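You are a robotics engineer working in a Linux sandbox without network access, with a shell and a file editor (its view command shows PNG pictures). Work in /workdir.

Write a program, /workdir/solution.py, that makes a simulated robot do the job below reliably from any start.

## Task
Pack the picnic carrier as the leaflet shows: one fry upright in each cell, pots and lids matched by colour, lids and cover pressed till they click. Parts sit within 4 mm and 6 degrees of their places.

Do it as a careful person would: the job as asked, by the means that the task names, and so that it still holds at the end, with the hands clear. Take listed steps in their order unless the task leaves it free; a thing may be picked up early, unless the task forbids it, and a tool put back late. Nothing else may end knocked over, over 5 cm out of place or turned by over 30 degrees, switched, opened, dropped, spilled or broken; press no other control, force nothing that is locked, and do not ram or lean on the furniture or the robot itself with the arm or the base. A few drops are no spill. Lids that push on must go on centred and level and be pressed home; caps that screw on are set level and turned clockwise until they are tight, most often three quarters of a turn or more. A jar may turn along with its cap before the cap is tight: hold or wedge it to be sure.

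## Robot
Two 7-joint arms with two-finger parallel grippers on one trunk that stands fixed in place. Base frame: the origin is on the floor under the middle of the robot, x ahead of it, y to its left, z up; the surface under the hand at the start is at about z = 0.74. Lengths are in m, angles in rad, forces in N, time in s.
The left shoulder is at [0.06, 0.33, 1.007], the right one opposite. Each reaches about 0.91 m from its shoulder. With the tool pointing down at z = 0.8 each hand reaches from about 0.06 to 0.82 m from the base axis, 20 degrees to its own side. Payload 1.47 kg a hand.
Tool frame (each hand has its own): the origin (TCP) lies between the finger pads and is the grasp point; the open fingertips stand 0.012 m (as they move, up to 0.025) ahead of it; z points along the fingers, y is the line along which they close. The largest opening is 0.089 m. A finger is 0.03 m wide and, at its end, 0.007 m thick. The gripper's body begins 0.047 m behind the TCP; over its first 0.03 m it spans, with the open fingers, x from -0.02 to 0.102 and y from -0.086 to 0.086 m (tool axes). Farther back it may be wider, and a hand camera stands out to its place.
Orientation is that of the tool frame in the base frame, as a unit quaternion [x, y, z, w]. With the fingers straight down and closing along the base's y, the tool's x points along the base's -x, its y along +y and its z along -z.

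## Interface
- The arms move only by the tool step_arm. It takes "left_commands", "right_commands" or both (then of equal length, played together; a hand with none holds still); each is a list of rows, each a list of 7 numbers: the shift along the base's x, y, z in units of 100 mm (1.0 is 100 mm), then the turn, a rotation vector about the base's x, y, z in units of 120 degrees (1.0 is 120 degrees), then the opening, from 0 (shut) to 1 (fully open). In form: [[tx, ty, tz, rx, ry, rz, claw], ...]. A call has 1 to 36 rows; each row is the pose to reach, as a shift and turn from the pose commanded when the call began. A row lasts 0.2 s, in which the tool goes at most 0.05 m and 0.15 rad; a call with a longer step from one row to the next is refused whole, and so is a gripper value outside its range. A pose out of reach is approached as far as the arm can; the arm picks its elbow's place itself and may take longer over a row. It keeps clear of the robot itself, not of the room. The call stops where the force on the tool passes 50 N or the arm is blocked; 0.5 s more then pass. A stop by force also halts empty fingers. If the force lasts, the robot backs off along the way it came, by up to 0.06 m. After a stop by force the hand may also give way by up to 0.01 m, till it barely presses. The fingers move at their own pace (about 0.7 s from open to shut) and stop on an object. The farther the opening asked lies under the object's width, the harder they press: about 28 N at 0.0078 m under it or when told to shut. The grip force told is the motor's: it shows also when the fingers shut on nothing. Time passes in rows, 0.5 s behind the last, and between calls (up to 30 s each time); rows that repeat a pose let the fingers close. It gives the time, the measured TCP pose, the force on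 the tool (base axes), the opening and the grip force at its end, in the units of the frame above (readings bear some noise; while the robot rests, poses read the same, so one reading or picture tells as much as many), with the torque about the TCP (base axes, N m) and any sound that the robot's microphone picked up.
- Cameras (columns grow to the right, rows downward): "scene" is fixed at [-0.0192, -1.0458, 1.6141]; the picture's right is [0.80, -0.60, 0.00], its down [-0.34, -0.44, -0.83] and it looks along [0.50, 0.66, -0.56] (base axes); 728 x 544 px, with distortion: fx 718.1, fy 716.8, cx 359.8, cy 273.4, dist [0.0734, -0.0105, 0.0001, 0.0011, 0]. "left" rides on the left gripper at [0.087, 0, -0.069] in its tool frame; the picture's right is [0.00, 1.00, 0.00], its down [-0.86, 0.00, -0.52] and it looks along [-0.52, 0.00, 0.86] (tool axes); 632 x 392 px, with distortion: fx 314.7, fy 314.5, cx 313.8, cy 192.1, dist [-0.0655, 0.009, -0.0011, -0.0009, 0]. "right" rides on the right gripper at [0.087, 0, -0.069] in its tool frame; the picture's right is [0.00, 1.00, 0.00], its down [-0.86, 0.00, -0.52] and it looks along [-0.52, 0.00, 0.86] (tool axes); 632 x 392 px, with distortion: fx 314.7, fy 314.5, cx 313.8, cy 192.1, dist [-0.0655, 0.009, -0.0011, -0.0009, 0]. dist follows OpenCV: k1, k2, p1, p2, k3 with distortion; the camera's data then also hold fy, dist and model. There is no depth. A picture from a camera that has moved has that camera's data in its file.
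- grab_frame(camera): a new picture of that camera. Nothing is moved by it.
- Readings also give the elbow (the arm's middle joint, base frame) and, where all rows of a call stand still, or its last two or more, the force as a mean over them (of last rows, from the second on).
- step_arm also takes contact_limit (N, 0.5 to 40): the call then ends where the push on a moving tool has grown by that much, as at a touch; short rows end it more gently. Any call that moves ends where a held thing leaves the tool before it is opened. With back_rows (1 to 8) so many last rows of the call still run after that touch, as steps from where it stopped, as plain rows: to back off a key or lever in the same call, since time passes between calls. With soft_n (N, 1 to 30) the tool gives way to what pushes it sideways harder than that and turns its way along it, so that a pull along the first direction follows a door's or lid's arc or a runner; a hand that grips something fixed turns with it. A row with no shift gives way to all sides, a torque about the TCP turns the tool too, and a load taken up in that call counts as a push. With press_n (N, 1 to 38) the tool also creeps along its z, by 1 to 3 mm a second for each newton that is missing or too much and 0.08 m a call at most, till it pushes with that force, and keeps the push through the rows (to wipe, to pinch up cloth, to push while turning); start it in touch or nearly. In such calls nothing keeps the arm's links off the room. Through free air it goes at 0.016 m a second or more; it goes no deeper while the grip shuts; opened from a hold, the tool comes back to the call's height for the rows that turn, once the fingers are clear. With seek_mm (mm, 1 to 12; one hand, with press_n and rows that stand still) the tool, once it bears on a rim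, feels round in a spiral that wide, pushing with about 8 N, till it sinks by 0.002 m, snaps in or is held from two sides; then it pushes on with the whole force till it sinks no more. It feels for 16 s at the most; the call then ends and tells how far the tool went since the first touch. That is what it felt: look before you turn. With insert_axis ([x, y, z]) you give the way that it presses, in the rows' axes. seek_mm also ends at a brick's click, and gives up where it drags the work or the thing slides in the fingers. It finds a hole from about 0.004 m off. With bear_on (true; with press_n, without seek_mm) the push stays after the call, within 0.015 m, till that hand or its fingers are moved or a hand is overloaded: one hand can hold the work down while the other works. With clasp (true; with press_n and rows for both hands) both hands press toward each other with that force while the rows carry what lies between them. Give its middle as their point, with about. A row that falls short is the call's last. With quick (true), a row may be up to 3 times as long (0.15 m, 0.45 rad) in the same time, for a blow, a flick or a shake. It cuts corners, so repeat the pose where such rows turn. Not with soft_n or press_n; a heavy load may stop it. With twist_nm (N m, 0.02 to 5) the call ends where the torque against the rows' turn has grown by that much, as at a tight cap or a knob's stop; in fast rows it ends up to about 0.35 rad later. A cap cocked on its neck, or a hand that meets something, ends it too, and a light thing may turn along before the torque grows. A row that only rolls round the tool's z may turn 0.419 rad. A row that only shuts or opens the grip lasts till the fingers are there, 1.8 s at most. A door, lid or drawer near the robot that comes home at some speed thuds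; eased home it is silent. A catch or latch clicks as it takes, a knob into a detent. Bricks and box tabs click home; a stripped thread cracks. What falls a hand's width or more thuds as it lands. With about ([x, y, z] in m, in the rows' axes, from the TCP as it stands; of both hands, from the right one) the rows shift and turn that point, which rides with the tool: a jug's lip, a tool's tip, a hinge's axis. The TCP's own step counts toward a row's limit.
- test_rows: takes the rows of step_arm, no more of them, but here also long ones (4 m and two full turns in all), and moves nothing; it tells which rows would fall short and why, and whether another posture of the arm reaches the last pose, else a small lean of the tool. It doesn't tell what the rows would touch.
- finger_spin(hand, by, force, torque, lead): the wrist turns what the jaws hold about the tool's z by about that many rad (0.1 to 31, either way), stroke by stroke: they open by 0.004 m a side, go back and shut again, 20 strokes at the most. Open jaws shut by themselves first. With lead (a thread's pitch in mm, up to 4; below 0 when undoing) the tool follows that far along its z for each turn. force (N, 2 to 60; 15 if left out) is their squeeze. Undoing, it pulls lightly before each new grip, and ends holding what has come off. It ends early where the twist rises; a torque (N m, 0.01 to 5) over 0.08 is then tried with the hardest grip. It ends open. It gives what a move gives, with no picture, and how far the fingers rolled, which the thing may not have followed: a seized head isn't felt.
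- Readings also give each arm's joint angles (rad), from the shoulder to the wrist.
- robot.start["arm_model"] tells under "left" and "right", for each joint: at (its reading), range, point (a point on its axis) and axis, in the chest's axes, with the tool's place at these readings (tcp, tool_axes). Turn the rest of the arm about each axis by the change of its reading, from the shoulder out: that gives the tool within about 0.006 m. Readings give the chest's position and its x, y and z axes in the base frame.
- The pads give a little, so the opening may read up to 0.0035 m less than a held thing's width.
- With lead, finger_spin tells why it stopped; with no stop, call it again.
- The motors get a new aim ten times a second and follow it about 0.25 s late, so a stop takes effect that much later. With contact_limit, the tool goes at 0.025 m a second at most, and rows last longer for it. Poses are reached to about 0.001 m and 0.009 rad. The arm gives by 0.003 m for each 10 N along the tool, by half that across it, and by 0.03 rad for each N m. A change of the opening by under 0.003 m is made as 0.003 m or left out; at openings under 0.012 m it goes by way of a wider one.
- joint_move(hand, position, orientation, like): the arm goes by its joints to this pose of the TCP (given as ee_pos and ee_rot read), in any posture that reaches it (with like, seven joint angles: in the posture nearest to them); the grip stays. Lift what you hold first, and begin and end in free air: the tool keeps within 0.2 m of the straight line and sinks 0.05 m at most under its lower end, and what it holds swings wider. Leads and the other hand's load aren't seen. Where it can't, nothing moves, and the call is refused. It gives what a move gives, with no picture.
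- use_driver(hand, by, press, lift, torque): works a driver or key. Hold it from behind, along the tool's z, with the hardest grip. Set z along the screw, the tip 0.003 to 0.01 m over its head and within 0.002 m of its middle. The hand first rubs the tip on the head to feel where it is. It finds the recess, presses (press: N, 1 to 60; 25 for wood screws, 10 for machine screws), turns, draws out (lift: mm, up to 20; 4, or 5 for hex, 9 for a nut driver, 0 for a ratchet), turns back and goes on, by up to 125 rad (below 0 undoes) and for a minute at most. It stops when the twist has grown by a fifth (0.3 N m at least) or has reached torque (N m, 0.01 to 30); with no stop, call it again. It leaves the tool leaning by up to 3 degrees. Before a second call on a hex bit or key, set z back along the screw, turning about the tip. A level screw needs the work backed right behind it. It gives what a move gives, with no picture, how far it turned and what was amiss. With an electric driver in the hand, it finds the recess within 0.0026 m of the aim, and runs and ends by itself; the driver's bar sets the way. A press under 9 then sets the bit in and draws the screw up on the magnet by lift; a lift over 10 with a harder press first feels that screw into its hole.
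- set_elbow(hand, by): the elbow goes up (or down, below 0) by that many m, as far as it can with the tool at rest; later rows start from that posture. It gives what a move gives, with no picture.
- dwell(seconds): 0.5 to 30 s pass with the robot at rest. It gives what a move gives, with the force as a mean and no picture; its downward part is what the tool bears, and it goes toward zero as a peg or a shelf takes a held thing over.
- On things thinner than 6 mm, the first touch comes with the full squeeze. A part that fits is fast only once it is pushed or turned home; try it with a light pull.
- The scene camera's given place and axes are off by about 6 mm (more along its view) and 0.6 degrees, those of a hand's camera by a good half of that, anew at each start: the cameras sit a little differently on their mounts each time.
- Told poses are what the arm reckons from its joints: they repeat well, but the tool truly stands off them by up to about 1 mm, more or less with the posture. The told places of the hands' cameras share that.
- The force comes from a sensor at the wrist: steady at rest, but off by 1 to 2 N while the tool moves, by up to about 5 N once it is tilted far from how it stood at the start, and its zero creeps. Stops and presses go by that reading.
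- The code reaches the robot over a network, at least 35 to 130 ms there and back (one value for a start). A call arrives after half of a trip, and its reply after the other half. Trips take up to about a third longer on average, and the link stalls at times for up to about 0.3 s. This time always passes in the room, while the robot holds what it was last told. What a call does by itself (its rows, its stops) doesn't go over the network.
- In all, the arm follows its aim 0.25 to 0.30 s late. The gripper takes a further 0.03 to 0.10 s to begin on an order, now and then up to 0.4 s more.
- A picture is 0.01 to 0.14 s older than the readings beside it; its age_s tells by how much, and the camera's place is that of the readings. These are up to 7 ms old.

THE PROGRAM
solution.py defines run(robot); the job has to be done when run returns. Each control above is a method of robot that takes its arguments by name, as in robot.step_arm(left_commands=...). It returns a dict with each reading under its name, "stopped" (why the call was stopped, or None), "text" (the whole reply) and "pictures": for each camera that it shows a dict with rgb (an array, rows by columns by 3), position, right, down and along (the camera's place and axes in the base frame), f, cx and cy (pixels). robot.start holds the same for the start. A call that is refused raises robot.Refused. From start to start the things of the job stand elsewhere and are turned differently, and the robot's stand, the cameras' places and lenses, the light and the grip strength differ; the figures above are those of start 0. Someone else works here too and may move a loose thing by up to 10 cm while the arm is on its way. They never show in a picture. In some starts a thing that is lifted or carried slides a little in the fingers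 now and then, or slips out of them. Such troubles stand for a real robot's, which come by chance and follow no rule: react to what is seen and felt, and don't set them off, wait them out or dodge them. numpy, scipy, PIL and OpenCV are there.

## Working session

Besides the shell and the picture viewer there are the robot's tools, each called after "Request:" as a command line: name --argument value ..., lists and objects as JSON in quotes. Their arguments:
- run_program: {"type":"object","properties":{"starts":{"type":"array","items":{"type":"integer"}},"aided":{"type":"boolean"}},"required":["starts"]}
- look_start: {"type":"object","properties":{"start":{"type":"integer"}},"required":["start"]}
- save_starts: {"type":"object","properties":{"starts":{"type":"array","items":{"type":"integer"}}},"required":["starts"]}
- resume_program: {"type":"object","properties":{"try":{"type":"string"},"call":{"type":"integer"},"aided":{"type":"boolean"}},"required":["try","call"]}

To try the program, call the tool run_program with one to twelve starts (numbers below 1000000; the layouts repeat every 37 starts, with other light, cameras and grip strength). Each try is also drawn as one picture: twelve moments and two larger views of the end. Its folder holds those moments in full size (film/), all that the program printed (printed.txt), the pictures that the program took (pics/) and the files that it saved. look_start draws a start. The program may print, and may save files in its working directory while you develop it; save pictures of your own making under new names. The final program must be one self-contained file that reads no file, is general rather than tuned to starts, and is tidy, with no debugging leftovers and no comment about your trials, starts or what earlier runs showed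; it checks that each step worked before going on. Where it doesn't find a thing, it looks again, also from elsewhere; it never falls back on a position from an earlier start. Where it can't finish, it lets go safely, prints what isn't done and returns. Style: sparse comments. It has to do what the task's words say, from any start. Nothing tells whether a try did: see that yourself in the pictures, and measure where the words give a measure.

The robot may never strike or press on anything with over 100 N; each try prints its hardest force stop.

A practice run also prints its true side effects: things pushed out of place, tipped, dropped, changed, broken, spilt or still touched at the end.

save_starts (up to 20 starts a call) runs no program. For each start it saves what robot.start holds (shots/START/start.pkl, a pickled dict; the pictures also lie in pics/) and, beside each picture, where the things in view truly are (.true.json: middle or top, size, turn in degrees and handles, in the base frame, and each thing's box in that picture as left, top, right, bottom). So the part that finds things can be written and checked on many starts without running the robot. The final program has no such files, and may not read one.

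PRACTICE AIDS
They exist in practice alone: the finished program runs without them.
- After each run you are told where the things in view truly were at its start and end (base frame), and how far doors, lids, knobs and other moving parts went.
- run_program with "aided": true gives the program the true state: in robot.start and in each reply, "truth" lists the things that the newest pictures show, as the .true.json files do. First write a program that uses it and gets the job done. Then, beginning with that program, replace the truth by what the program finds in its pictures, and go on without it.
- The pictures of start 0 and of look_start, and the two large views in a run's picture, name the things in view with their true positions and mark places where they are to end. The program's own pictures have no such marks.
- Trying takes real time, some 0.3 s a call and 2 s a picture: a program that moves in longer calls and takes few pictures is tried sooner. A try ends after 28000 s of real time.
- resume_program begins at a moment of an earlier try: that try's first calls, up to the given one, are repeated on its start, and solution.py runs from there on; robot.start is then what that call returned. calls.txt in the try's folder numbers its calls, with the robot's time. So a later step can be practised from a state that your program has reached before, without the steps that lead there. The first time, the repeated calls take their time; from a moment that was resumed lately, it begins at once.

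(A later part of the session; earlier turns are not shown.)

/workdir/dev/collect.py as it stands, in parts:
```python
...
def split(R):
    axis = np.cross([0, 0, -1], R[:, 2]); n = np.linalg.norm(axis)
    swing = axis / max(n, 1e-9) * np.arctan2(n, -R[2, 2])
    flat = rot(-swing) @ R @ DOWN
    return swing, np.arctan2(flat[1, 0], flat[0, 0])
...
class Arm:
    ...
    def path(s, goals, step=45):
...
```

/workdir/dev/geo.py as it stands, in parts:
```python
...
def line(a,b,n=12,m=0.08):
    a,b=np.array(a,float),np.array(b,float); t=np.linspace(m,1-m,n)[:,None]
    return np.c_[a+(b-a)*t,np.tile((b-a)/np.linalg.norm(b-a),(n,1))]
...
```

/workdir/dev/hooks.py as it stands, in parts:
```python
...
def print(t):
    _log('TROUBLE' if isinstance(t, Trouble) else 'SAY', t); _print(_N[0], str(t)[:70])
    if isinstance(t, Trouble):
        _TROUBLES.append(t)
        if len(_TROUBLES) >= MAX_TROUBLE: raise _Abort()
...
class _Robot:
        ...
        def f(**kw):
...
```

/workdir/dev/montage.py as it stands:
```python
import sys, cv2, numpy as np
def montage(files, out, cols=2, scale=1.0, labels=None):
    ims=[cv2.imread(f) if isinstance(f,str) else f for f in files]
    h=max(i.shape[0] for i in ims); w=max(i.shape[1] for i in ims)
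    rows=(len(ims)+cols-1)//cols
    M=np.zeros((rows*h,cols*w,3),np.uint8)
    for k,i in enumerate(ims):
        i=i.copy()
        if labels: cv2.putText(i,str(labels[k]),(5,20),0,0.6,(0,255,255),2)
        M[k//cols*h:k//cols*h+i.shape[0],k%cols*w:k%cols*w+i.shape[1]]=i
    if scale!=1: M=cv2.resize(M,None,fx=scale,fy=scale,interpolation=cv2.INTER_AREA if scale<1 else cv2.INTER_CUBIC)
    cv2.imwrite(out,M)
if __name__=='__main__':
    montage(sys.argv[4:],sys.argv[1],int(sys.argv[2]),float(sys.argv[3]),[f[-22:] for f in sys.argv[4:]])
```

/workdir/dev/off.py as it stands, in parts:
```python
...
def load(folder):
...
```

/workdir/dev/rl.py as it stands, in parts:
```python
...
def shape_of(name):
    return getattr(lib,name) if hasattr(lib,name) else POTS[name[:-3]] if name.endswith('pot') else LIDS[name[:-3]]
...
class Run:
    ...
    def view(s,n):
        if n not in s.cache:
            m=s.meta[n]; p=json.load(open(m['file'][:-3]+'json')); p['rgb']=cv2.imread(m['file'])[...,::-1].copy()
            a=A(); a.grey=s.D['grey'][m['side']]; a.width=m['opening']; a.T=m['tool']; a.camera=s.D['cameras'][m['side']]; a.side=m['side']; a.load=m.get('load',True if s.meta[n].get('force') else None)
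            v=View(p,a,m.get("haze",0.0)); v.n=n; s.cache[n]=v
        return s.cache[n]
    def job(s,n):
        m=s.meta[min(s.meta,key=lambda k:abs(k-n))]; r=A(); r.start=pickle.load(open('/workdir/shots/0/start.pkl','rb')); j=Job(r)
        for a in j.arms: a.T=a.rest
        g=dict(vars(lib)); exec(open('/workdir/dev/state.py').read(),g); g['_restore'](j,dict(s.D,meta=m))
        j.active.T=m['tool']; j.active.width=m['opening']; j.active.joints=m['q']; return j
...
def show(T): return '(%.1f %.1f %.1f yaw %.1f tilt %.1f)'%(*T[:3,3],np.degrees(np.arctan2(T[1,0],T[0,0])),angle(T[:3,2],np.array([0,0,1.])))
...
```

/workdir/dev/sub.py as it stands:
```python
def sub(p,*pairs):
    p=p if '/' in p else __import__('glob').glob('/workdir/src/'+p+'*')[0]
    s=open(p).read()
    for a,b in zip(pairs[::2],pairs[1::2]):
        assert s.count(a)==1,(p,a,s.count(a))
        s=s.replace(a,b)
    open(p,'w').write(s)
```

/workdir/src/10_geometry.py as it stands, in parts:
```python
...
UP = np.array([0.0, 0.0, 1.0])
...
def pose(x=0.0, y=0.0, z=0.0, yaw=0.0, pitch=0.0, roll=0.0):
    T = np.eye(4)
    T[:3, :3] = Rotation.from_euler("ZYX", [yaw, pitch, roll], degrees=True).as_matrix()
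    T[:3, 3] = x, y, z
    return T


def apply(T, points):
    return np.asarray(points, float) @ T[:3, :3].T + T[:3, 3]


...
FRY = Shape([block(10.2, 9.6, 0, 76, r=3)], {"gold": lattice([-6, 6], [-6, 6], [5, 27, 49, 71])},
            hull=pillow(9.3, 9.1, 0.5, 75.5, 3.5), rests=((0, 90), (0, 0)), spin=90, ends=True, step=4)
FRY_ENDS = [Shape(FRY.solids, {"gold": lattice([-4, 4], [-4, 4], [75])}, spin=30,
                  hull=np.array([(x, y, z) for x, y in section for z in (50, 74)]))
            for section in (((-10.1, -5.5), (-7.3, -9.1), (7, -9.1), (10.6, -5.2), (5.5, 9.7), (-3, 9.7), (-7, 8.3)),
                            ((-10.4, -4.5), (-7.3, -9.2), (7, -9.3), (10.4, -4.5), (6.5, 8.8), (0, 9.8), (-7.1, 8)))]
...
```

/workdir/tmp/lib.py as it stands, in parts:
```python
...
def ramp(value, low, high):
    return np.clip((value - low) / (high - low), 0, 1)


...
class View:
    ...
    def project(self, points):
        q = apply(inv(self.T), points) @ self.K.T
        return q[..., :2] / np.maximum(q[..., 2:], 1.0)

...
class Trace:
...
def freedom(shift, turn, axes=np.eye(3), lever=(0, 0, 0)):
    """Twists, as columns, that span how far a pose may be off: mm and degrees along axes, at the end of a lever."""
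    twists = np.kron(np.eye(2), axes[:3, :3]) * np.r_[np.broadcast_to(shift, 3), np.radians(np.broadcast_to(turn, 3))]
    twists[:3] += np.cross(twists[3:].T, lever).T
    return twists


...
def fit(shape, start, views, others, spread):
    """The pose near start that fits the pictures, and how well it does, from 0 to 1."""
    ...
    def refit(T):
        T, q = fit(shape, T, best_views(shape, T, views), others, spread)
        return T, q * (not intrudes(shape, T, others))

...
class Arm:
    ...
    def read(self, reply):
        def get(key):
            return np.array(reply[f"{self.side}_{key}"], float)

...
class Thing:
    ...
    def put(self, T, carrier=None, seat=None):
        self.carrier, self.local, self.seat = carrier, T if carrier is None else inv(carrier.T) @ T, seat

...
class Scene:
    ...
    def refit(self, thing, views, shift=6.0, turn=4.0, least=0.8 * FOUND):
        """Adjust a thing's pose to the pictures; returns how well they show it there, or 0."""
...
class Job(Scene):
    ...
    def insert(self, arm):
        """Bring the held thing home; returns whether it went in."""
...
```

```bash
cd /workdir && cat dev/hooks.py dev/rl.py dev/res.py dev/state.py dev/build.py dev/sub.py dev/lg.sh dev/fl.sh dev/st.py tmp/t2.py
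```

```text
# ================================================================ DEV HOOKS
import time as _time, pickle as _pickle, traceback as _tb, sys as _sys
np.set_printoptions(suppress=True)
_LOG = open('log.txt', 'w'); _META = []; _N = [0]; _T0 = _time.time(); _TRUTH = [None]; _JOB = [None]; _TROUBLES = []
VERBOSE = True; MAX_TROUBLE = 7; STOP_AFTER = None
class _Abort(BaseException): pass
def _log(*a): _LOG.write('[%d %.0fs] ' % (_N[0], _time.time() - _T0) + ' '.join(map(str, a)) + '\n'); _LOG.flush()
_print = print
def print(t):
    _log('TROUBLE' if isinstance(t, Trouble) else 'SAY', t); _print(_N[0], str(t)[:70])
    if isinstance(t, Trouble):
        _TROUBLES.append(t)
        if len(_TROUBLES) >= MAX_TROUBLE: raise _Abort()
def _show(T): return 'None' if T is None else '(%.1f %.1f %.1f yaw %.1f tilt %.1f)' % (*T[:3, 3], np.degrees(np.arctan2(T[1, 0], T[0, 0])), min(angle(T[:3, 2], np.array([0, 0, 1.])), 999))
def _name(shape):
    shape = shape.members[0][0]
    return next((k for k, v in globals().items() if v is shape), None) or shape.colour + ('pot' if shape in POTS.values() else 'lid')
def _lean(arm, T): return 'lean %.0f bear %.0f slack %.0f' % (np.copysign(angle(T[:3, 2], np.array([0, 0, -1.])), T[2, 0]), np.degrees(arm.bearing(T)), arm.slack(T))
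class _Robot:
    def __init__(s, r): s.r = r; s.start = r.start; s.Refused = r.Refused
    def __getattr__(s, k):
        def f(**kw):
            _N[0] += 1
            try: out = getattr(s.r, k)(**kw)
            except s.Refused as e: _log('  REFUSED', k, str(e)[:200]); raise
            if out.get('truth'): _TRUTH[0] = out['truth']
            if k == 'test_rows' and 'short' in out['text']: _log('  test:', out['text'][:200])
            if k in ('step_arm', 'joint_move'):
                d = kw.get('hand') or ('left' if 'left_commands' in kw else 'right')
                _log('    step' if k == 'step_arm' else '  joint_move', d[0], len(kw.get(d + '_commands', '')), (np.array(out[d + '_ee_pos']) * 1000).round(1), 'F', out[d + '_wrist_force'], 'w', out[d + '_opening'], 'q', np.round(out[d + '_joint angles'], 1), (out['stopped'] or '')[:90], *[l[:150] for l in out['text'].split('\n') if l.startswith('heard') or 'short' in l])
            return out
        return f
_look = Arm.look
def look(s, haze=0.0):
    v = _look(s, haze)
    v.n = _N[0]
    _META.append(dict(n=v.n, haze=haze, load=s.load and s.load.name, side=s.side, tool=v.tool, opening=v.opening, truth=_TRUTH[0], q=s.joints, things=[(t.name, _name(t.shape), t.T) for t in _JOB[0].things]))
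    return v
Arm.look = look
_FITS = []
def _err(shape, U):
    c = min((np.array(t['centre']) * 1000 - apply(U, shape.centre) for t in _TRUTH[0] or [] if 'centre' in t), key=norm, default=None)
    return -c if c is not None and norm(c) < 15 else None
def _keep(who, shape, T, U, q, views, others, spread):
    _FITS.append(dict(who=who, n=_N[0], shape=_name(shape), members=[(_name(s), t) for s, t in shape.members[1:]], T=T, U=U, q=q, views=[v.n for v in views], others=[(_name(s), t) for s, t in others], spread=spread, err=_err(shape, U), err0=_err(shape, T)))
_fit = fit
def fit(shape, T, views, others, spread):
    U, q = _fit(shape, T, views, others, spread)
    who = _sys._getframe(1).f_code.co_qualname
    if 'stands' in who: _log('    placing end q %.2f' % q) if q > 0.55 else None
    who = 'grip' if 'check_grip' in who else 'refit' if who == 'Scene.refit' else None
    if who:
        R = views[-1].tool[:3, :3].T if who == 'grip' else np.eye(3); e = _err(shape, U)
        _log('   ', who, _name(shape), 'q %.2f' % q, 'd', (R @ (apply(U, shape.centre) - apply(T, shape.centre))).round(1), 'r', (R @ np.degrees(rotvec(U @ inv(T)))).round(1), '' if e is None else 'err ' + str((R @ e).round(1)))
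        _keep(who, shape, T, U, q, views, others, spread)
    return U, q
_search = search
def search(shape, views, others, area, stances, *a):
    T, q = _search(shape, views, others, area, stances, *a)
    _log('   search', _name(shape), len(views), len(stances), 'q %.2f' % q, _show(T))
    if T is not None: _keep('search', shape, T, T, q, best_views(shape, T, views), others, None)
    return T, q
def _wrap(cls, name, before=None, after=None):
    f = getattr(cls, name, None)
    if f is None: return
    def g(s, *a, **k):
        if before: _log(before(s, *a, **k))
        t = _time.time()
        out = f(s, *a, **k)
        if after: _log(after(s, out, *a, **k), '%.1fs' % (_time.time() - t))
        return out
    setattr(cls, name, g)
def _plan(p): return '%s cost %.1f w %.0f pick[%.1f %s open %.0f] place[%.1f %s open %.0f seat %s drop %s]' % (p.arm.side, p.cost, p.width, p.pick.cost, _lean(p.arm, p.pick.tool), p.pick.opening, p.place.cost, _lean(p.arm, p.place.tool), p.place.opening, p.place.spot.seat, p.place.spot.drop) + (' PARK ' + _show(p.place.spot.pose) if p.place.spot.seat is None else '')
def _packed(s, o, t):
    if STOP_AFTER and STOP_AFTER in t.name: raise _Abort()
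    return 'PACKED %s %s' % (t.name, o)
_wrap(Job, 'pack', lambda s, t: 'PACK ' + t.name + ' ' + _show(t.T), _packed)
_wrap(Job, 'choose', None, lambda s, o, t: '  plan ' + _plan(o))
_wrap(Job, 'take', None, lambda s, o, *a: '  took w %.1f q %s' % (o.arm.width, o.arm.joints.round(1)))
_wrap(Job, 'placing', None, lambda s, o, a, *r: '   placing ' + ('NONE' if o.tool is None else '%.1f %s seat %s drop %s' % (o.cost, _lean(a, o.tool), o.spot.seat, o.spot.drop)))
_wrap(Job, 'descend', None, lambda s, o, a, *r: '   descend short %.1f' % o)
_wrap(Job, 'insert', None, lambda s, o, *r: '  insert %s' % o)
_wrap(Job, 'press', None, lambda s, o, t, f: '  press %d proud %.1f clicks %s' % (f, o, [a.clicks for a in s.arms]))
def _true(s, t):
    if not _TRUTH[0] or t.T is None or t.seat is None: return ''
    def near(x, key): return min((u for u in _TRUTH[0] if 'centre' in u and key in u['name']), key=lambda u: norm(np.array(u['centre']) * 1000 - x.centre), default=None)
    a, h = near(t, t.name.split()[-1] if t.shape is not FRY else 'zucch'), near(t.home, t.home.name.split()[-1])
    if a is None or h is None: return ''
    d = (np.array(a['centre']) - h['centre']) * 1000; c = t.home.T[:3, :3] @ (apply(t.seats[t.seat], t.shape.centre) - t.home.shape.centre)
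    return 'TRUE off %s yaw %.0f tilt %s' % ((d - c).round(1), (a['yaw'] - h['yaw'] + 45) % 90 - 45 if t.shape.spin else 0, a.get('tilt'))
_wrap(Job, 'inspect', None, lambda s, o, t: '  inspect %s %.2f local %s %s' % (t.name, o, _show(t.local), _true(s, t)))
_wrap(Job, 'straighten', None, lambda s, o, t: 'STRAIGHT %s astray %s' % (o, o and t.astray()))
_wrap(Job, 'recover', lambda s, t: 'RECOVER ' + t.name, lambda s, o, t: 'RECOVERED ' + _show(t.T))
_wrap(Job, 'draw_near', None, lambda s, o: 'DRAWN base ' + _show(s.base.T))
_wrap(Job, 'survey', None, lambda s, o: 'SURVEY floors %s base %s missing %s' % (np.round([a.floor for a in s.arms], 1), _show(s.base.T), [t.name for t in s.things if t.T is None]))
_init = Job.__init__
def init(s, robot): _init(s, robot); _JOB[0] = s
Job.__init__ = init
_run = run
def run(robot):
    try: _run(_Robot(robot))
    except _Abort: _log('ABORT')
    except Exception: _log(_tb.format_exc()); _print(_tb.format_exc()[-500:])
    j = _JOB[0]
    cv2.imwrite('chart.png', (j.bare * 100 + j.clutter * 255 + (j.relief().maps[0] > j.floor + 1) * ~j.clutter * 80).astype(np.uint8)[::-2, ::-2])
    _pickle.dump(dict(meta=_META, fits=_FITS, cameras={a.side: a.camera for a in j.arms}, floors={a.side: a.floor for a in j.arms}, grey={a.side: a.grey for a in j.arms}, bare=np.packbits(j.bare), clutter=np.packbits(j.clutter)), open('dev.pkl', 'wb'))
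    _log('END')
"""offline loader of a dev run: R=Run(folder); R.view(n); R.fits"""
import sys,glob,json,pickle,os; sys.path[:0]=['/workdir/dev','/workdir/tmp']
import build
from lib import *
import lib
from montage import montage
np.set_printoptions(suppress=True,precision=1,linewidth=200)
def shape_of(name):
    return getattr(lib,name) if hasattr(lib,name) else POTS[name[:-3]] if name.endswith('pot') else LIDS[name[:-3]]
class A: pass
class Run:
    def __init__(s,folder):
        s.folder=folder if os.path.exists(folder) else sorted(glob.glob('/workdir/runs/'+folder+'*'))[0]
        s.D=pickle.load(open(s.folder+'/dev.pkl','rb')); s.fits=s.D['fits']
        files=sorted((f for f in glob.glob(s.folder+'/pics/*.png') if not os.path.basename(f).startswith('000_') and 'scene' not in f),key=lambda f:int(os.path.basename(f).split('_')[0]))
        s.meta={m['n']:dict(m,file=f) for m,f in zip(s.D['meta'],files[-len(s.D['meta']):])}; s.cache={}
    def view(s,n):
        if n not in s.cache:
            m=s.meta[n]; p=json.load(open(m['file'][:-3]+'json')); p['rgb']=cv2.imread(m['file'])[...,::-1].copy()
            a=A(); a.grey=s.D['grey'][m['side']]; a.width=m['opening']; a.T=m['tool']; a.camera=s.D['cameras'][m['side']]; a.side=m['side']; a.load=m.get('load',True if s.meta[n].get('force') else None)
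            v=View(p,a,m.get("haze",0.0)); v.n=n; s.cache[n]=v
        return s.cache[n]
    def job(s,n):
        m=s.meta[min(s.meta,key=lambda k:abs(k-n))]; r=A(); r.start=pickle.load(open('/workdir/shots/0/start.pkl','rb')); j=Job(r)
        for a in j.arms: a.T=a.rest
        g=dict(vars(lib)); exec(open('/workdir/dev/state.py').read(),g); g['_restore'](j,dict(s.D,meta=m))
        j.active.T=m['tool']; j.active.width=m['opening']; j.active.joints=m['q']; return j
    def things(s,n): return [(shape_of(sh),T) for _,sh,T in s.meta[n]['things'] if T is not None]
def show(T): return '(%.1f %.1f %.1f yaw %.1f tilt %.1f)'%(*T[:3,3],np.degrees(np.arctan2(T[1,0],T[0,0])),angle(T[:3,2],np.array([0,0,1.])))
def draw(v,things=(),others=(),crop=False,size=632,gain=1.2,text=''):
    uv=np.vstack([np.zeros((0,2))]+[v.project(v.edges(s,T,[o for o in others if o[1] is not T])[0]) for s,T in things])
    if crop:
        al=np.vstack([v.project(apply(T,s.corners)) for s,T in things]); c=(al.max(0)+al.min(0))/2; h=np.ptp(al,axis=0).max()/2*1.15+6; k=size/(2*h); o=c-h; W=H=size
    else: k=size/632; o=np.zeros(2); W,H=size,int(392*k)
    im=cv2.warpAffine(v.rgb[...,::-1].copy(),np.array([[k,0,-o[0]*k],[0,k,-o[1]*k]]),(W,H),flags=cv2.INTER_CUBIC); im=np.clip(im*gain,0,255).astype(np.uint8)
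    for p in (uv-o)*k: cv2.circle(im,tuple((p*16).astype(int).tolist()),14,(255,0,255),-1,cv2.LINE_AA,4)
    cv2.putText(im,text or str(v.n),(4,14),0,0.5,(0,0,255),1,cv2.LINE_AA)
    return im
if __name__=='__main__':
    # rl.py RUN cols size n[:fit] ...   n:f draws the fits made on that picture, n:a all things
    R=Run(sys.argv[1]); ims=[]
    for a in sys.argv[4:]:
        n,*k=a.split(':'); n=min(R.meta,key=lambda m:abs(m-int(n))); v=R.view(n)
        if k==['a']: th=R.things(n); ims.append(draw(v,th,th,size=int(sys.argv[3])))
        elif k:
            F=[f for f in R.fits if n in f['views'] and (k[0]=='f' or k[0] in f['shape'] or k[0] in f['who'])]
            F=list({f['shape']:f for f in F}.values())
            im=draw(v,size=int(sys.argv[3]))
            for f in F:
                uv=v.project(v.edges(shape_of(f['shape']),f['U'],[(shape_of(s),T) for s,T in f['others']])[0])*int(sys.argv[3])/632
                for p in uv: cv2.circle(im,tuple((p*16).astype(int).tolist()),14,(255,0,255),-1,cv2.LINE_AA,4)
            ims.append(im)
        else: ims.append(draw(v,size=int(sys.argv[3])))
    c=int(sys.argv[2]); ims+=[ims[0]*0]*(-len(ims)%c)
    cv2.imwrite('/workdir/tmp/o.png',np.vstack([np.hstack(ims[i:i+c]) for i in range(0,len(ims),c)]))
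import sys,pickle,zlib,base64,glob,subprocess
D=pickle.load(open(glob.glob('/workdir/runs/'+sys.argv[1]+'*')[0]+'/dev.pkl','rb'))
m=min(D['meta'],key=lambda m:abs(m['n']-int(sys.argv[2])))
S=dict({k:D[k] for k in ('cameras','grey','floors','bare','clutter')},meta=dict(m,truth=None))
code=open('/workdir/dev/state.py').read()+'''
import zlib as _z, base64 as _b
_S = _pickle.loads(_z.decompress(_b.b64decode(%r)))
_N[0] = %d
_ainit = Arm.__init__
def _a(s, robot, side):
    robot.start.setdefault('pictures', {}); robot.start['pictures'] = {**robot.start['pictures'], side: dict(right=[1, 0, 0], down=[0, 1, 0], along=[0, 0, 1], position=[0, 0, 0])}
    _ainit(s, robot, side)
Arm.__init__ = _a
def _survey(s):
    _restore(s, _S); s._skip = [t for t in s.parts if t.seat is not None]; AFTER(s)
def AFTER(s): pass
Job.survey = _survey
_pack = Job.pack
def _p(s, t):
    if t in s._skip: s._skip.remove(t); return True
    return _pack(s, t)
Job.pack = _p
'''%(base64.b64encode(zlib.compress(pickle.dumps(S))),m['n']-1)
subprocess.run(['python','/workdir/dev/build.py','dev'])
open('/workdir/solution.py','a').write(code+''.join('\n'+(open(a).read() if a.endswith('.py') else a.replace('\\n','\n')) for a in sys.argv[3:])+'\n')
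print('resume at call',m['n']-1,m['side'],m['load'])
class _Fake:
    def __init__(s, robot): s.r = robot
def _restore(job, S):
    for a in job.arms: a.camera, a.grey, a.floor = S['cameras'][a.side], S['grey'][a.side], S['floors'][a.side]
    m = S['meta']; arm = next(a for a in job.arms if a.side == m['side']); job.active = arm; job.floor = arm.floor
    job.bare, job.clutter = (np.unpackbits(S[k])[:CELLS[0] * CELLS[1]].reshape(CELLS) > 0 for k in ('bare', 'clutter'))
    arm.wish = m['opening'] if not m['load'] else 0
    for t, (_, _, T) in zip(job.things, m['things']):
        if T is None: t.last = job.base.centre; continue
        t.put(T)
        seat = next((k for k, s in enumerate(t.seats) if t.home.T is not None and norm(apply(t.home.T @ s, t.shape.centre) - t.centre) < 9), None)
        if m['load'] == t.name and arm.load is None and norm(t.centre - m['tool'][:3, 3]) < 100: t.carrier, t.local, arm.load, arm.hold = arm, inv(m['tool']) @ T, t, m['opening']; arm.grasp = t.local
        elif seat is not None: t.put(T, t.home, seat)
        elif t.shape is FRY and norm(t.centre - job.tray.centre) < 115: t.put(T, job.tray)
        elif t.shape in (LONG, SHORT) and norm(t.centre - job.rack.centre) < 60: t.put(T, job.rack)
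import glob,sys
src=''.join(open(f).read() for f in sorted(glob.glob('/workdir/src/*.py'))).rstrip()+'\n'
open('/workdir/tmp/lib.py','w').write(src)
if __name__=='__main__':
    open('/workdir/solution.py','w').write(src+(open('/workdir/dev/hooks.py').read()+''.join('\n'+a.replace('\\n','\n') for a in sys.argv[2:])+'\n' if sys.argv[1:2]==['dev'] else ''))
def sub(p,*pairs):
    p=p if '/' in p else __import__('glob').glob('/workdir/src/'+p+'*')[0]
    s=open(p).read()
    for a,b in zip(pairs[::2],pairs[1::2]):
        assert s.count(a)==1,(p,a,s.count(a))
        s=s.replace(a,b)
    open(p,'w').write(s)
#!/bin/bash
# lg.sh RUN from to [all]: compact log between call numbers
f=$(ls -d /workdir/runs/$1* | head -1)/log.txt
awk -v a=${2:-0} -v b=${3:-99999} '{n=substr($1,2)+0; if ($1 ~ /^\[/) cur=n; if (cur>=a && cur<=b) print}' $f | { if [ -z "$4" ]; then grep -v "    step\|joint_move\| placing [0-9]"; else cat; fi; } | sed -E 's/^\[([0-9]+) [0-9]+s\]/\1/; s/ [0-9.]+s$//; s/-0\. /0 /g; s/([0-9])\. /\1 /g; s/\.\]/]/g; s/ +/ /g; s/\[ /[/g; s/ \]/]/g; s/ r \[-?0(\.[012])? -?0(\.[012])? -?0(\.[012])?\]//' | cut -c1-${W:-170}
#!/bin/bash
# fl.sh RUN: short story of the fries
W=200 /workdir/dev/lg.sh $1 ${2:-0} ${3:-9999} all | awk '/PACK fry/{f=1} /PACK cover/{f=0} f' | grep -E "inspect|TROUBLE|took w|insert| plan |placing [0-9]" | awk '/ plan /{p=$0;next} /placing/{l=$0;next} /took/{sub(/.*pick/,"",p); sub(/ place.*/,"",p); printf "%s w%s %s", $1,$4,p; next} /insert/{split(l,a," "); printf " -> lean %s seat %s drop %s %s;", a[5],a[11],a[13],$3; next} {sub(/inspect fry/,""); sub(/local/,""); sub(/ 4.0 /," "); sub(/ tilt 0.0\)/,")"); print " " $0}' | sed -E 's/ bear -?[0-9]+ slack -?[0-9]+//; s/TRUE off//; s/ +/ /g'
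import sys,glob,re,pickle,numpy as np
np.set_printoptions(suppress=True,precision=1,linewidth=200)
runs=sorted(glob.glob('/workdir/runs/'+sys.argv[1]+'*'))
for r in runs:
    L=open(r+'/log.txt').read().split('\n'); out=[]
    for l in L:
        m=re.match(r'\[(\d+) .*inspect (.*?) ([\d.]+) local .*TRUE off \[(.*?)\] yaw (\S+) tilt (\S+)',l)
        if m:
            d=np.array(m[4].split(),float); t=float(m[6]); t=min(t,180-t)
            if m[2]=='fry' or np.linalg.norm(d)>2.5 or t>2 or float(m[3])<0.45: out.append('%s%s:%.1f%s%s%s'%('' if m[2]=='fry' else m[2],m[1] if m[2]!='fry' else '',np.linalg.norm(d),' y%s'%m[5] if abs(float(m[5]))>3 else '',' t%d'%t if t>2 else '',' q'+m[3] if float(m[3])<0.45 else ''))
    D=pickle.load(open(r+'/dev.pkl','rb')); M={m['n']:m for m in D['meta']}; sl=[]
    for f in D['fits']:
        if f['who']=='grip' and f['err0'] is not None:
            R=M[f['views'][0]]['tool'][:3,:3].T
            if np.linalg.norm(f['err0'])>3 and (not sl or sl[-1][0]!=f['n']): sl.append((f['n'],f['shape'],(R@-f['err0']).round().astype(int).tolist()))
    E={s:np.array([f['err'] for f in D['fits'] if f['shape']=='BASE' and f['who']=='refit' and f['err'] is not None and f['q']>0.36 and M[f['views'][0]]['side']==s]).reshape(-1,3) for s in ('left','right')}
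    print(r.split('/')[-1],'|',', '.join(out),'\n    slid',sl[:9],'\n    base',*['%s %s max %.1f'%(s[0],e.mean(0),np.linalg.norm(e-e.mean(0),axis=1).max()) for s,e in E.items() if len(e)])
import sys,re; sys.path.insert(0,'/workdir/dev')
from rl import *
import time
out=[]
for s in (0,5,13,7,36,22,12):
    R=Run('017_start%d'%s); seen=set(); j=None
    for l in open(R.folder+'/log.txt'):
        m=re.match(r'\[(\d+) .*inspect fry 1.00 local \((\S+) (\S+) ',l)
        if not m or (m[2][:3],m[3][:3]) in seen: continue
        seen.add((m[2][:3],m[3][:3]))
        n=int(m[1]); h=[f for f in R.fits if f['n']==n and f['shape']=='HOLDER'][-1]; c=apply(h['U'],(float(m[2]),float(m[3]),42))
        tr=min((t for t in R.meta[n]['truth'] if 'zucch' in t['name']),key=lambda t:norm(np.array(t['centre'])*1000-c))
        if norm(np.array(tr['centre'])*1000-c)>5 or h['err'] is None: continue
        j=R.job(n); j.holder.put(h['U'],j.base,0); f=min(j.fries,key=lambda f:norm(f.centre-c) if f.T is not None else 1e9); t=time.time()
        if f.seat is None: continue
        f.put(j.holder.T@f.seats[f.seat],j.holder,f.seat)
        ok=j.stands(f,R.view(n)); t=time.time()-t; R.cache.clear()
        out.append([ok,*(f.centre-np.array(tr['centre'])*1000-h['err'])[:2],(np.degrees(np.arctan2(f.T[1,0],f.T[0,0]))-tr['yaw']+45)%90-45,t])
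out=np.array(out); print(len(out),out.mean(0),out.std(0),abs(out).max(0)); print(out[:,3])
R=Run('017_start0'); j=R.job(484); f=next(f for f in j.fries if f.T is None); F=[x for x in R.fits if x['n']==484 and x['shape']=='FRY']; T=max(F,key=lambda x:x['q'])['U']; print(T.round(2),apply(T,FRY.centre)); print([t for t in R.meta[484]['truth'] if 'zucc' in t['name']][-2:])
cv2.imwrite('tmp/o.png',np.hstack([draw(R.view(n),[(FRY,T)],crop=True,size=400) for n in (478,481,484)]))
```

```bash
cd /workdir && cat > tmp/t3.py <<'EOF'
import sys,re; sys.path.insert(0,'/workdir/dev')
from rl import *
import time,pickle
cases=[]
for s in (0,5,13,7,36,22,12):
    R=Run('017_start%d'%s); seen=set(); j=None
    for l in open(R.folder+'/log.txt'):
        m=re.match(r'\[(\d+) .*inspect fry 1.00 local \((\S+) (\S+) ',l)
        if not m or (m[2][:3],m[3][:3]) in seen: continue
        seen.add((m[2][:3],m[3][:3]))
        n=int(m[1]); h=[f for f in R.fits if f['n']==n and f['shape']=='HOLDER'][-1]; c=apply(h['U'],(float(m[2]),float(m[3]),42))
        tr=min((t for t in R.meta[n]['truth'] if 'zucch' in t['name']),key=lambda t:norm(np.array(t['centre'])*1000-c))
        if norm(np.array(tr['centre'])*1000-c)>5 or h['err'] is None: continue
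        j=R.job(n); j.holder.put(h['U'],j.base,0); f=min(j.fries,key=lambda f:norm(f.centre-c) if f.T is not None else 1e9)
        if f.seat is None: continue
        f.put(j.holder.T@f.seats[f.seat],j.holder,f.seat)
        cases.append((s,n,f.T,tr,h['err'],[(lib._n if 0 else next(k for k in R.meta[n]['things'] if k[0]==t.name)[1],t.T) for t in j.things if t.T is not None and t is not f]))
pickle.dump(cases,open('tmp/fry_cases.pkl','wb'))
print(len(cases)); print(cases[0][3])
ims=[]
runs={}
for s,n,T,tr,err,oth in cases[:32]:
    R=runs.setdefault(s,Run('017_start%d'%s)); v=R.view(n)
    # rectified top view in the true fry frame
    c=np.array(tr['centre'])*1000+err; F=pose(c[0],c[1],T[2,3]+75.5,tr['yaw'])
    g=np.stack(np.meshgrid(np.arange(-20,20,.25),np.arange(20,-20,-.25),0),-1)[:,:,0]
    uv=v.project(apply(F,g)).astype(np.float32)
    im=cv2.remap(v.rgb[...,::-1].copy(),uv,None,cv2.INTER_CUBIC)
    cv2.putText(im,'%d %d t%d'%(s,n,tr.get('tilt',0)),(2,12),0,0.4,(255,0,0),1)
    ims.append(im); R.cache.clear()
ims+=[ims[0]*0]*(-len(ims)%8)
cv2.imwrite('tmp/o.png',np.vstack([np.hstack(ims[i:i+8]) for i in range(0,len(ims),8)]))
EOF
time python tmp/t3.py
```

```text
74
{'name': 'zucchini fry', 'centre': [0.657, -0.01, 0.788], 'size': [0.021, 0.019, 0.076], 'yaw': -91.0, 'tilt': 180, 'foot_top_z': [0.75, 0.826]}
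real	0m1.794s
user	0m1.870s
sys	0m0.183s
```

View /workdir/tmp/o.png

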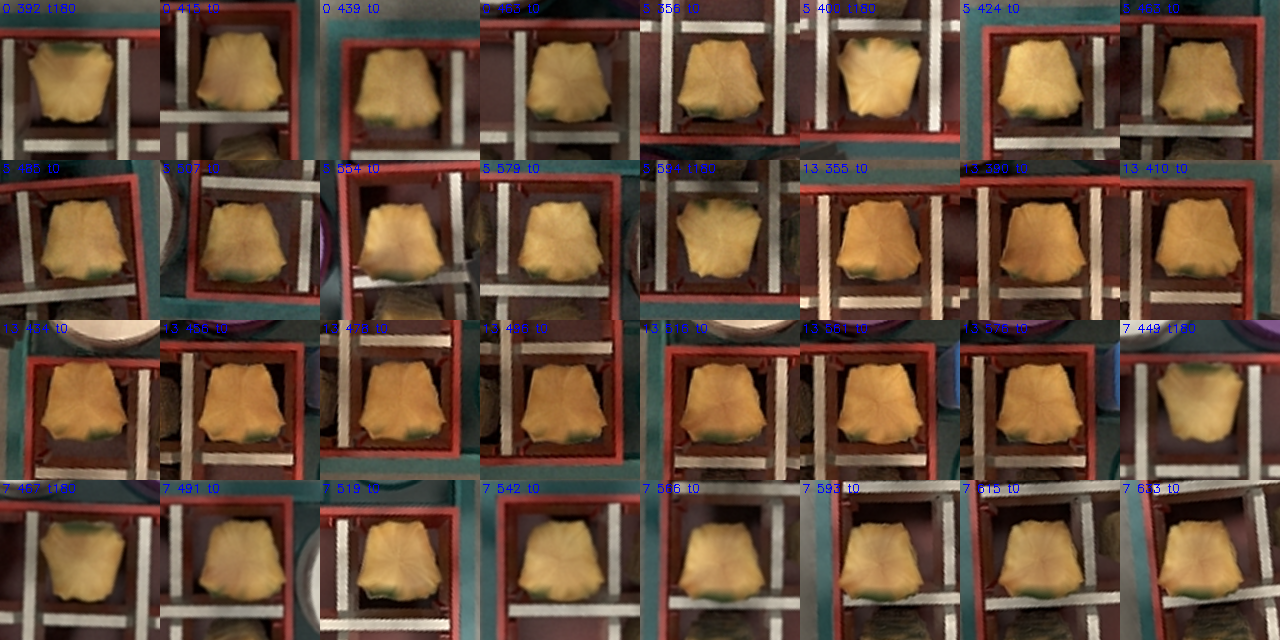

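```bash
cd /workdir && cat > tmp/t4.py <<'EOF'
import sys,re; sys.path.insert(0,'/workdir/dev')
from rl import *
import time,pickle
cases=pickle.load(open('tmp/fry_cases.pkl','rb')); runs={}
prof=[]
th=np.radians(np.arange(0,360,5)); rs=np.arange(5,17,.25)
for s,n,T,tr,err,oth in cases:
    R=runs.setdefault(s,Run('017_start%d'%s)); v=R.view(n)
    c=np.array(tr['centre'])*1000+err; F=pose(c[0],c[1],T[2,3]+75.5,tr['yaw']+(180 if tr['tilt']>90 else 0))
    g=np.stack([np.outer(np.cos(th),rs),np.outer(np.sin(th),rs),np.zeros((72,len(rs)))],-1)
    uv=v.project(apply(F,g)).astype(np.float32)
    im=cv2.remap(v.rgb.astype(np.float32),uv,None,cv2.INTER_CUBIC)
    m=im[...,1]-im[...,2]   # green minus blue: high on the flesh and skin
    lev=np.median(m[:,:8]); mask=ramp(m/lev,0.3,0.6)
    r=5+0.25*np.minimum.accumulate(mask,1).sum(1)
    prof.append((tr['tilt']>90,r)); R.cache.clear()
im=np.zeros((400,800,3),np.uint8)
for flip,r in prof:
    P=np.c_[200+400*flip+14*r*np.cos(th),200-14*r*np.sin(th)]
    cv2.polylines(im,[(P*16).astype(np.int32)],True,(0,200,255),1,cv2.LINE_AA,4)
for k,E in enumerate(FRY_ENDS):
    P=E.hull[::2,:2]*(14,-14)+(200+400*k,200); cv2.polylines(im,[(P*16).astype(np.int32)],True,(255,0,255),1,cv2.LINE_AA,4)
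cv2.imwrite('tmp/o.png',im)
pickle.dump(prof,open('tmp/fry_prof.pkl','wb'))
def test(name,f):
    out=[]
    for s,n,T,tr,err,oth in cases:
        R=runs[s]; v=R.view(n); others=[(shape_of(a),U) for a,U in oth]
        U,q=f(T,v,others); R.cache.clear()
        out.append([q,*(apply(U,FRY.centre)-np.array(tr['centre'])*1000-err)[:2],(np.degrees(np.arctan2(U[1,0],U[0,0]))-tr['yaw']+45)%90-45,tr['tilt']>90])
    out=np.array(out); print(name,out.mean(0),out.std(0),abs(out).max(0)); print(np.sort(out[:,3]))
def a(T,v,others):
    return max((fit(end, T @ twin, [v], others, freedom((6, 6, 0), (0, 0, 14))) for end in FRY_ENDS for twin in FRY.twins[:4]), key=lambda found: found[1])
test('own yaw',a)
EOF
time python tmp/t4.py
```

```text
own yaw [ 0.7  0.1 -0.   0.6  0.1] [0.  0.5 0.7 1.4 0.3] [0.8 1.3 2.5 4.4 1. ]
[-3.1 -1.9 -1.6 -1.5 -1.4 -1.2 -1.2 -1.  -1.  -0.7 -0.7 -0.7 -0.6 -0.5 -0.5 -0.4 -0.3 -0.2 -0.1 -0.1 -0.1 -0.1 -0.1 -0.1 -0.1  0.   0.1  0.1  0.2  0.2  0.2  0.3  0.3  0.3  0.5  0.6  0.6  0.6  0.6
  0.7  0.7  0.7  0.8  0.8  0.8  0.8  0.8  0.9  0.9  1.1  1.2  1.3  1.4  1.5  1.5  1.6  1.6  1.6  1.7  1.7  1.7  2.   2.   2.   2.1  2.1  2.3  2.4  2.6  3.2  3.9  3.9  4.   4.4]
real	0m15.085s
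user	0m15.388s
sys	0m0.400s
```

View /workdir/tmp/o.png

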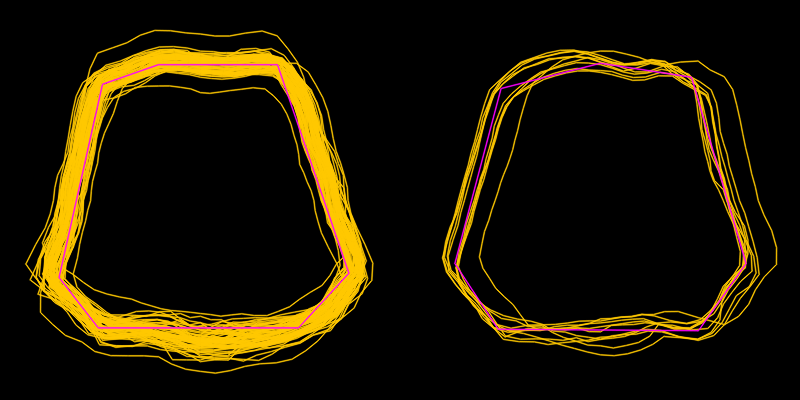

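```bash
cd /workdir && cat > tmp/t5.py <<'EOF'
exec(open('/workdir/tmp/t4.py').read().split("prof=[]")[0])
for s,*_ in cases: runs.setdefault(s,Run('017_start%d'%s))
exec('def test'+open('/workdir/tmp/t4.py').read().split("def test")[1].split('def a(')[0])
def b(T,v,others,k=2,world=True):
    foot=pose(*T[:3,3]) if world else T; sp=freedom((6, 6, 0), (0, 0, 14))
    (U,q),end=max(((fit(end, foot @ twin, [v], others, sp),end) for end in FRY_ENDS for twin in end.twins), key=lambda found: found[0][1])
    for _ in range(k): U,q=fit(end,U,[v],others,freedom((3,3,0),(0,0,14)))
    return U,q
test('world 2',b)
test('own 2',lambda *a:b(*a,2,False))
EOF
time python tmp/t5.py
```

```text
world 2 [ 0.7  0.1 -0.   0.2  0.1] [0.  0.5 0.8 3.9 0.3] [ 0.8  1.5  2.5 17.6  1. ]
[-13.  -12.7 -12.6 -11.7  -4.3  -3.3  -1.8  -1.6  -1.6  -1.3  -1.1  -0.9  -0.8  -0.7  -0.7  -0.6  -0.5  -0.4  -0.3  -0.2  -0.1  -0.1  -0.1  -0.1  -0.1   0.    0.2   0.2   0.3   0.4   0.4   0.4   0.4
   0.4   0.4   0.5   0.5   0.6   0.7   0.8   0.8   0.8   0.8   0.8   0.9   1.    1.1   1.1   1.2   1.2   1.2   1.3   1.3   1.3   1.3   1.4   1.4   1.5   1.5   1.6   1.7   1.9   1.9   2.1   2.2   2.4
   2.6   2.7   2.7   3.4   3.7   4.3   5.1  17.6]
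own 2 [ 0.7  0.1 -0.   0.3  0.1] [0.  0.5 0.7 1.5 0.3] [0.8 1.4 2.5 4.2 1. ]
[-4.2 -3.3 -2.4 -2.  -1.8 -1.8 -1.7 -1.6 -1.5 -1.5 -1.4 -1.2 -1.1 -0.8 -0.6 -0.6 -0.6 -0.5 -0.4 -0.4 -0.4 -0.3 -0.3 -0.3 -0.3 -0.1 -0.  -0.   0.   0.1  0.1  0.2  0.3  0.3  0.3  0.3  0.3  0.4  0.4
  0.4  0.4  0.4  0.5  0.6  0.8  0.8  0.8  0.9  0.9  0.9  0.9  1.   1.1  1.1  1.1  1.1  1.3  1.4  1.4  1.6  1.6  1.7  1.7  1.9  2.   2.1  2.1  2.4  2.5  2.6  2.7  3.   3.6  4. ]
real	1m23.341s
user	1m23.483s
sys	0m0.768s
```

```bash
cd /workdir && python - <<'EOF'
import sys; sys.path.insert(0,'dev')
from sub import sub
sub('50','''        foot, others, eye = pose(*fry.centre - 38 * UP), self.others(fry), view.T[:3, 3]
        T, q = max((fit(end, foot @ twin, [view], others, freedom((6, 6, 0), (0, 0, 14)))
                    for end in FRY_ENDS for twin in end.twins), key=lambda found: found[1])
''','''        def refit(end, start):
            return *fit(end, start, [view], others, freedom((6, 6, 0), (0, 0, 14))), end

        foot, others, eye = pose(*fry.centre - 38 * UP, heading(fry.T)), self.others(fry), view.T[:3, 3]
        found = sorted((refit(end, foot @ twin) for end in FRY_ENDS for twin in end.twins), key=lambda f: f[1])
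        T, q, _ = max((refit(end, T) for T, _, end in found[-4:]), key=lambda f: f[1])
''','''abs((np.degrees(np.arctan2(off[1, 0], off[0, 0])) + 45) % 90 - 45) > 5''','''abs((heading(off) + 45) % 90 - 45) > 5''')
sub('10','''def gap(A, B''','''def heading(T):
    return np.degrees(np.arctan2(T[1, 0], T[0, 0]))


def gap(A, B''')
sub('60','np.degrees(np.arctan2(T[1, 0], T[0, 0]))','heading(T)')
EOF
for r in runs/01[4567]_*; do grep -B14 "left the fingers" $r/log.txt | grep -E "took|step|left the fingers" | tail -5 | cut -c1-110 | sed "s|^|${r#runs/} |"; done
```

```text
016_start34 [441 711s]     step l 2 [663.3 265.8 808.9] F [0.5, 0.3, -0.3] w 0.0029 q [-0.   0.6  0.2  1.6 -0.1  0.9 -1.1]
016_start34 [441 711s]   took w 2.9 q [-0.   0.6  0.2  1.6 -0.1  0.9 -1.1] 12.2s
016_start34 [442 712s]     step l 4 [663.2 265.7 825.4] F [0.4, 0.4, -0.4] w 0.0029 q [-0.1  0.6  0.2  1.6 -0.1  0.9 -1.1]
016_start34 [443 714s]     step l 4 [662.9 265.8 832.4] F [0.6, 0.5, -0.4] w 0.0 q [-0.1  0.6  0.2  1.6 -0.1  0.9 -1.1] st
016_start34 [443 714s] TROUBLE the short divider left the fingers
016_start5 [243 337s]     step r 2 [487.4 172.7 800.6] F [0.3, -0.1, -0.1] w 0.0056 q [ 0.6  0.9  0.3  1.3 -0.3  1.  -0.5
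016_start5 [243 337s]   took w 5.6 q [ 0.6  0.9  0.3  1.3 -0.3  1.  -0.5] 11.5s
016_start5 [244 338s]     step r 5 [487.9 172.4 816.5] F [0.4, 0.1, -0.7] w 0.0053 q [ 0.6  0.8  0.3  1.3 -0.3  1.1 -0.5]
016_start5 [245 340s]     step r 16 [496.4  96.4 863.5] F [0.0, 0.0, -0.2] w 0.0 q [ 0.5  0.6  0.3  1.6 -0.2  1.  -0.2] s
016_start5 [245 340s] TROUBLE the holder left the fingers
017_start0 [471 867s]   took w 19.9 q [ 0.   0.7  0.1  2.1  0.8 -0.5 -0.4] 9.5s
017_start0 [472 868s]     step l 5 [678.1 377.4 798.3] F [0.4, 0.5, -1.0] w 0.0199 q [ 0.1  0.6  0.1  2.1  0.8 -0.5 -0.5]
017_start0 [473 870s]     step l 4 [678.4 377.4 803.8] F [0.5, 0.5, -1.3] w 0.0199 q [ 0.1  0.6  0.1  2.1  0.8 -0.5 -0.5]
017_start0 [474 871s]     step l 22 [666.7 305.4 837.7] F [0.4, 0.7, -1.1] w 0.0 q [ 0.7  0.5 -0.6  2.1  1.1  0.1 -0.2] s
017_start0 [474 871s] TROUBLE the fry left the fingers
017_start22 [563 1224s]     step r 2 [ 579.2 -149.7  827.6] F [0.0, -0.2, 0.5] w 0.02 q [ 0.2  0.4  0.1  1.9 -0.1  0.8  2.
017_start22 [563 1224s]   took w 20.0 q [ 0.2  0.4  0.1  1.9 -0.1  0.8  2. ] 12.7s
017_start22 [564 1226s]     step r 5 [ 578.7 -150.2  843.3] F [0.0, -0.1, -0.2] w 0.02 q [ 0.2  0.4  0.1  1.9 -0.1  0.9  2
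017_start22 [565 1228s]     step r 18 [ 579.4 -120.3  865. ] F [0.2, -0.2, 0.0] w 0.0 q [ 0.2  0.4  0.2  1.8 -0.1  0.9  1.
017_start22 [565 1228s] TROUBLE the fry left the fingers
```

```bash
cd /workdir && python dev/rl.py 017_start0 2 632 460 478 481 484 && python - <<'EOF'
import sys; sys.path.insert(0,'/workdir/dev')
from rl import *
R=Run('017_start0')
for t in R.meta[484]['truth']:
    if 'tray' in t['name'] or 'rack' in t['name'] or 'zucc' in t['name']: print(t)
print(show([T for n,_,T in R.meta[484]['things'] if n=='tray'][0]))
EOF
```

```text
{'name': 'zucchini fry', 'centre': [0.657, -0.01, 0.788], 'size': [0.021, 0.019, 0.076], 'yaw': -91.0, 'tilt': 180, 'foot_top_z': [0.75, 0.826]}
{'name': 'zucchini fry', 'centre': [0.656, 0.022, 0.788], 'size': [0.021, 0.019, 0.076], 'yaw': -1.0, 'tilt': 0, 'foot_top_z': [0.75, 0.826]}
{'name': 'zucchini fry', 'centre': [0.655, -0.044, 0.788], 'size': [0.021, 0.019, 0.076], 'yaw': 179.0, 'tilt': 0, 'foot_top_z': [0.75, 0.826]}
{'name': 'zucchini fry', 'centre': [0.623, -0.01, 0.788], 'size': [0.021, 0.019, 0.076], 'yaw': 89.0, 'tilt': 0, 'foot_top_z': [0.75, 0.826]}
{'name': 'zucchini fry', 'centre': [0.683, 0.374, 0.76], 'size': [0.021, 0.019, 0.076], 'yaw': 160.0, 'tilt': 99, 'foot_top_z': [0.741, 0.779]}
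{'name': 'zucchini fry', 'centre': [0.728, 0.347, 0.762], 'size': [0.021, 0.019, 0.076], 'yaw': -76.0, 'tilt': 90, 'foot_top_z': [0.753, 0.772]}
(660.4 376.7 740.2 yaw 14.8 tilt 0.0)
```

View /workdir/tmp/o.png

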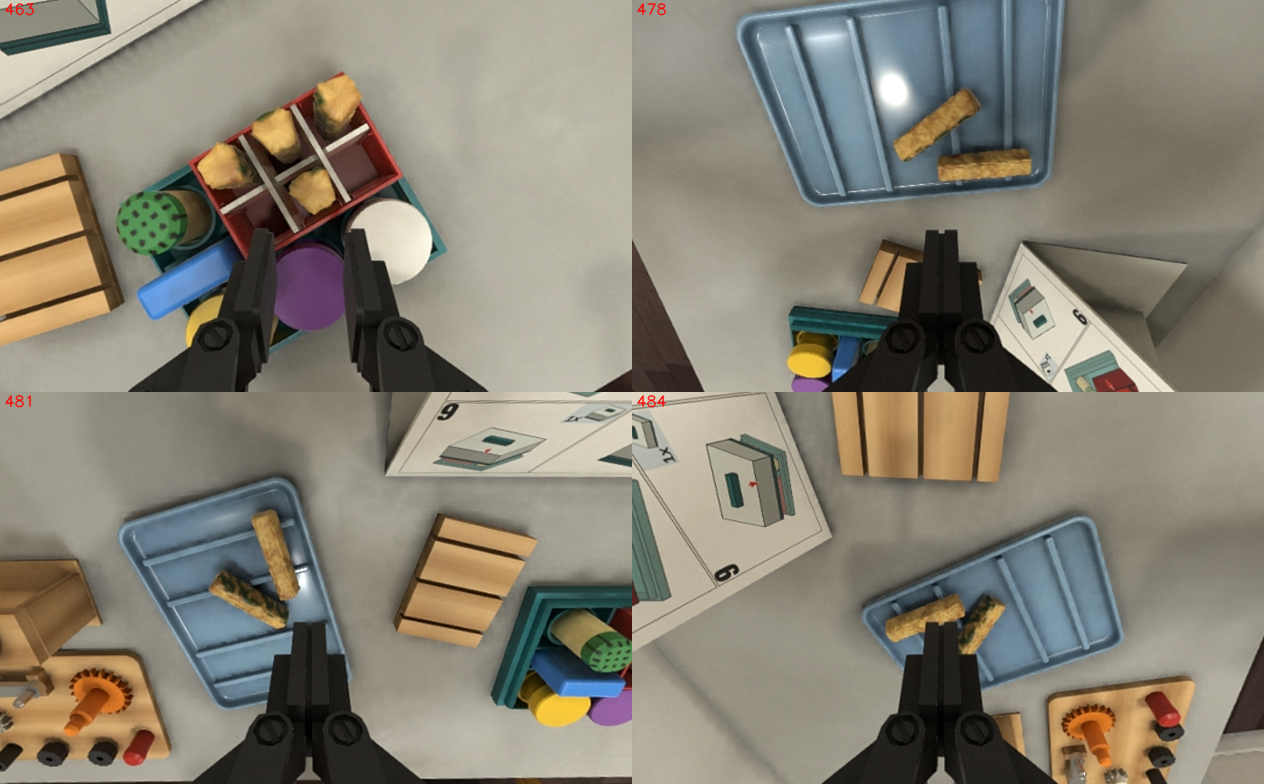

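```bash
cd /workdir && dev/lg.sh 017_start0 474 490 | head -30; cat > tmp/t6.py <<'EOF'
import sys; sys.path.insert(0,'/workdir/dev')
from rl import *
R=Run('017_start0'); T=[T for n,_,T in R.meta[484]['things'] if n=='tray'][0]
ims=[]
for n,z in ((478,12),(481,12)):
    v=R.view(n); g=np.stack(np.meshgrid(np.arange(-120,120,.4),np.arange(90,-90,-.4),z),-1)[:,:,0]
    im=cv2.remap(v.rgb[...,::-1].copy(),v.project(apply(T,g)).astype(np.float32),None,cv2.INTER_CUBIC)
    for x in range(-120,121,10): cv2.line(im,(int((x+120)/.4),225-(8 if x%50==0 else 3)),(int((x+120)/.4),225+3),(0,0,255),1)
    for y in range(-90,91,10): cv2.line(im,(300-(8 if y%50==0 else 3),int((90-y)/.4)),(303,int((90-y)/.4)),(0,0,255),1)
    ims.append(im)
cv2.imwrite('tmp/o.png',np.hstack(ims))
for s in (0,5,13,7):
    import json,glob
    t=json.load(open(glob.glob('shots/%d/pics/*scene*.true.json'%s)[0]))
    t=t if isinstance(t,list) else t.get('things',t)
    print([(x['name'],x.get('size')) for x in t if 'tray' in x['name'] or 'rack' in x['name'] or 'stand' in x['name']])
EOF
python tmp/t6.py
```

```text
474 TROUBLE the fry left the fingers
475 RECOVER fry
484 refit TRAY q 0.70 d [0.3 0.8 0] 
484 refit RACK q 0.76 d [1.2 -0.6 0] r [0 0 -0.3] 
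484 search FRY 3 2 q 0.13 (581.3 497.3 740.2 yaw -1.2 tilt 0.0)
484 search FRY 3 2 q 0.00 None
484 search FRY 3 2 q 0.45 (658.8 351.7 766.9 yaw 135.9 tilt 76.5)
484 search FRY 3 2 q 0.32 (648.4 213.7 802.0 yaw 75.5 tilt 88.4)
484 RECOVERED (658.8 351.7 766.9 yaw 135.9 tilt 76.5)
484 TROUBLE no grip on the fry
485 TROUBLE no grip on the fry
486 TROUBLE no grip on the fry
487 TROUBLE no grip on the fry
488 TROUBLE no grip on the fry
488 ABORT
488 END
[]
[]
[]
[]
```

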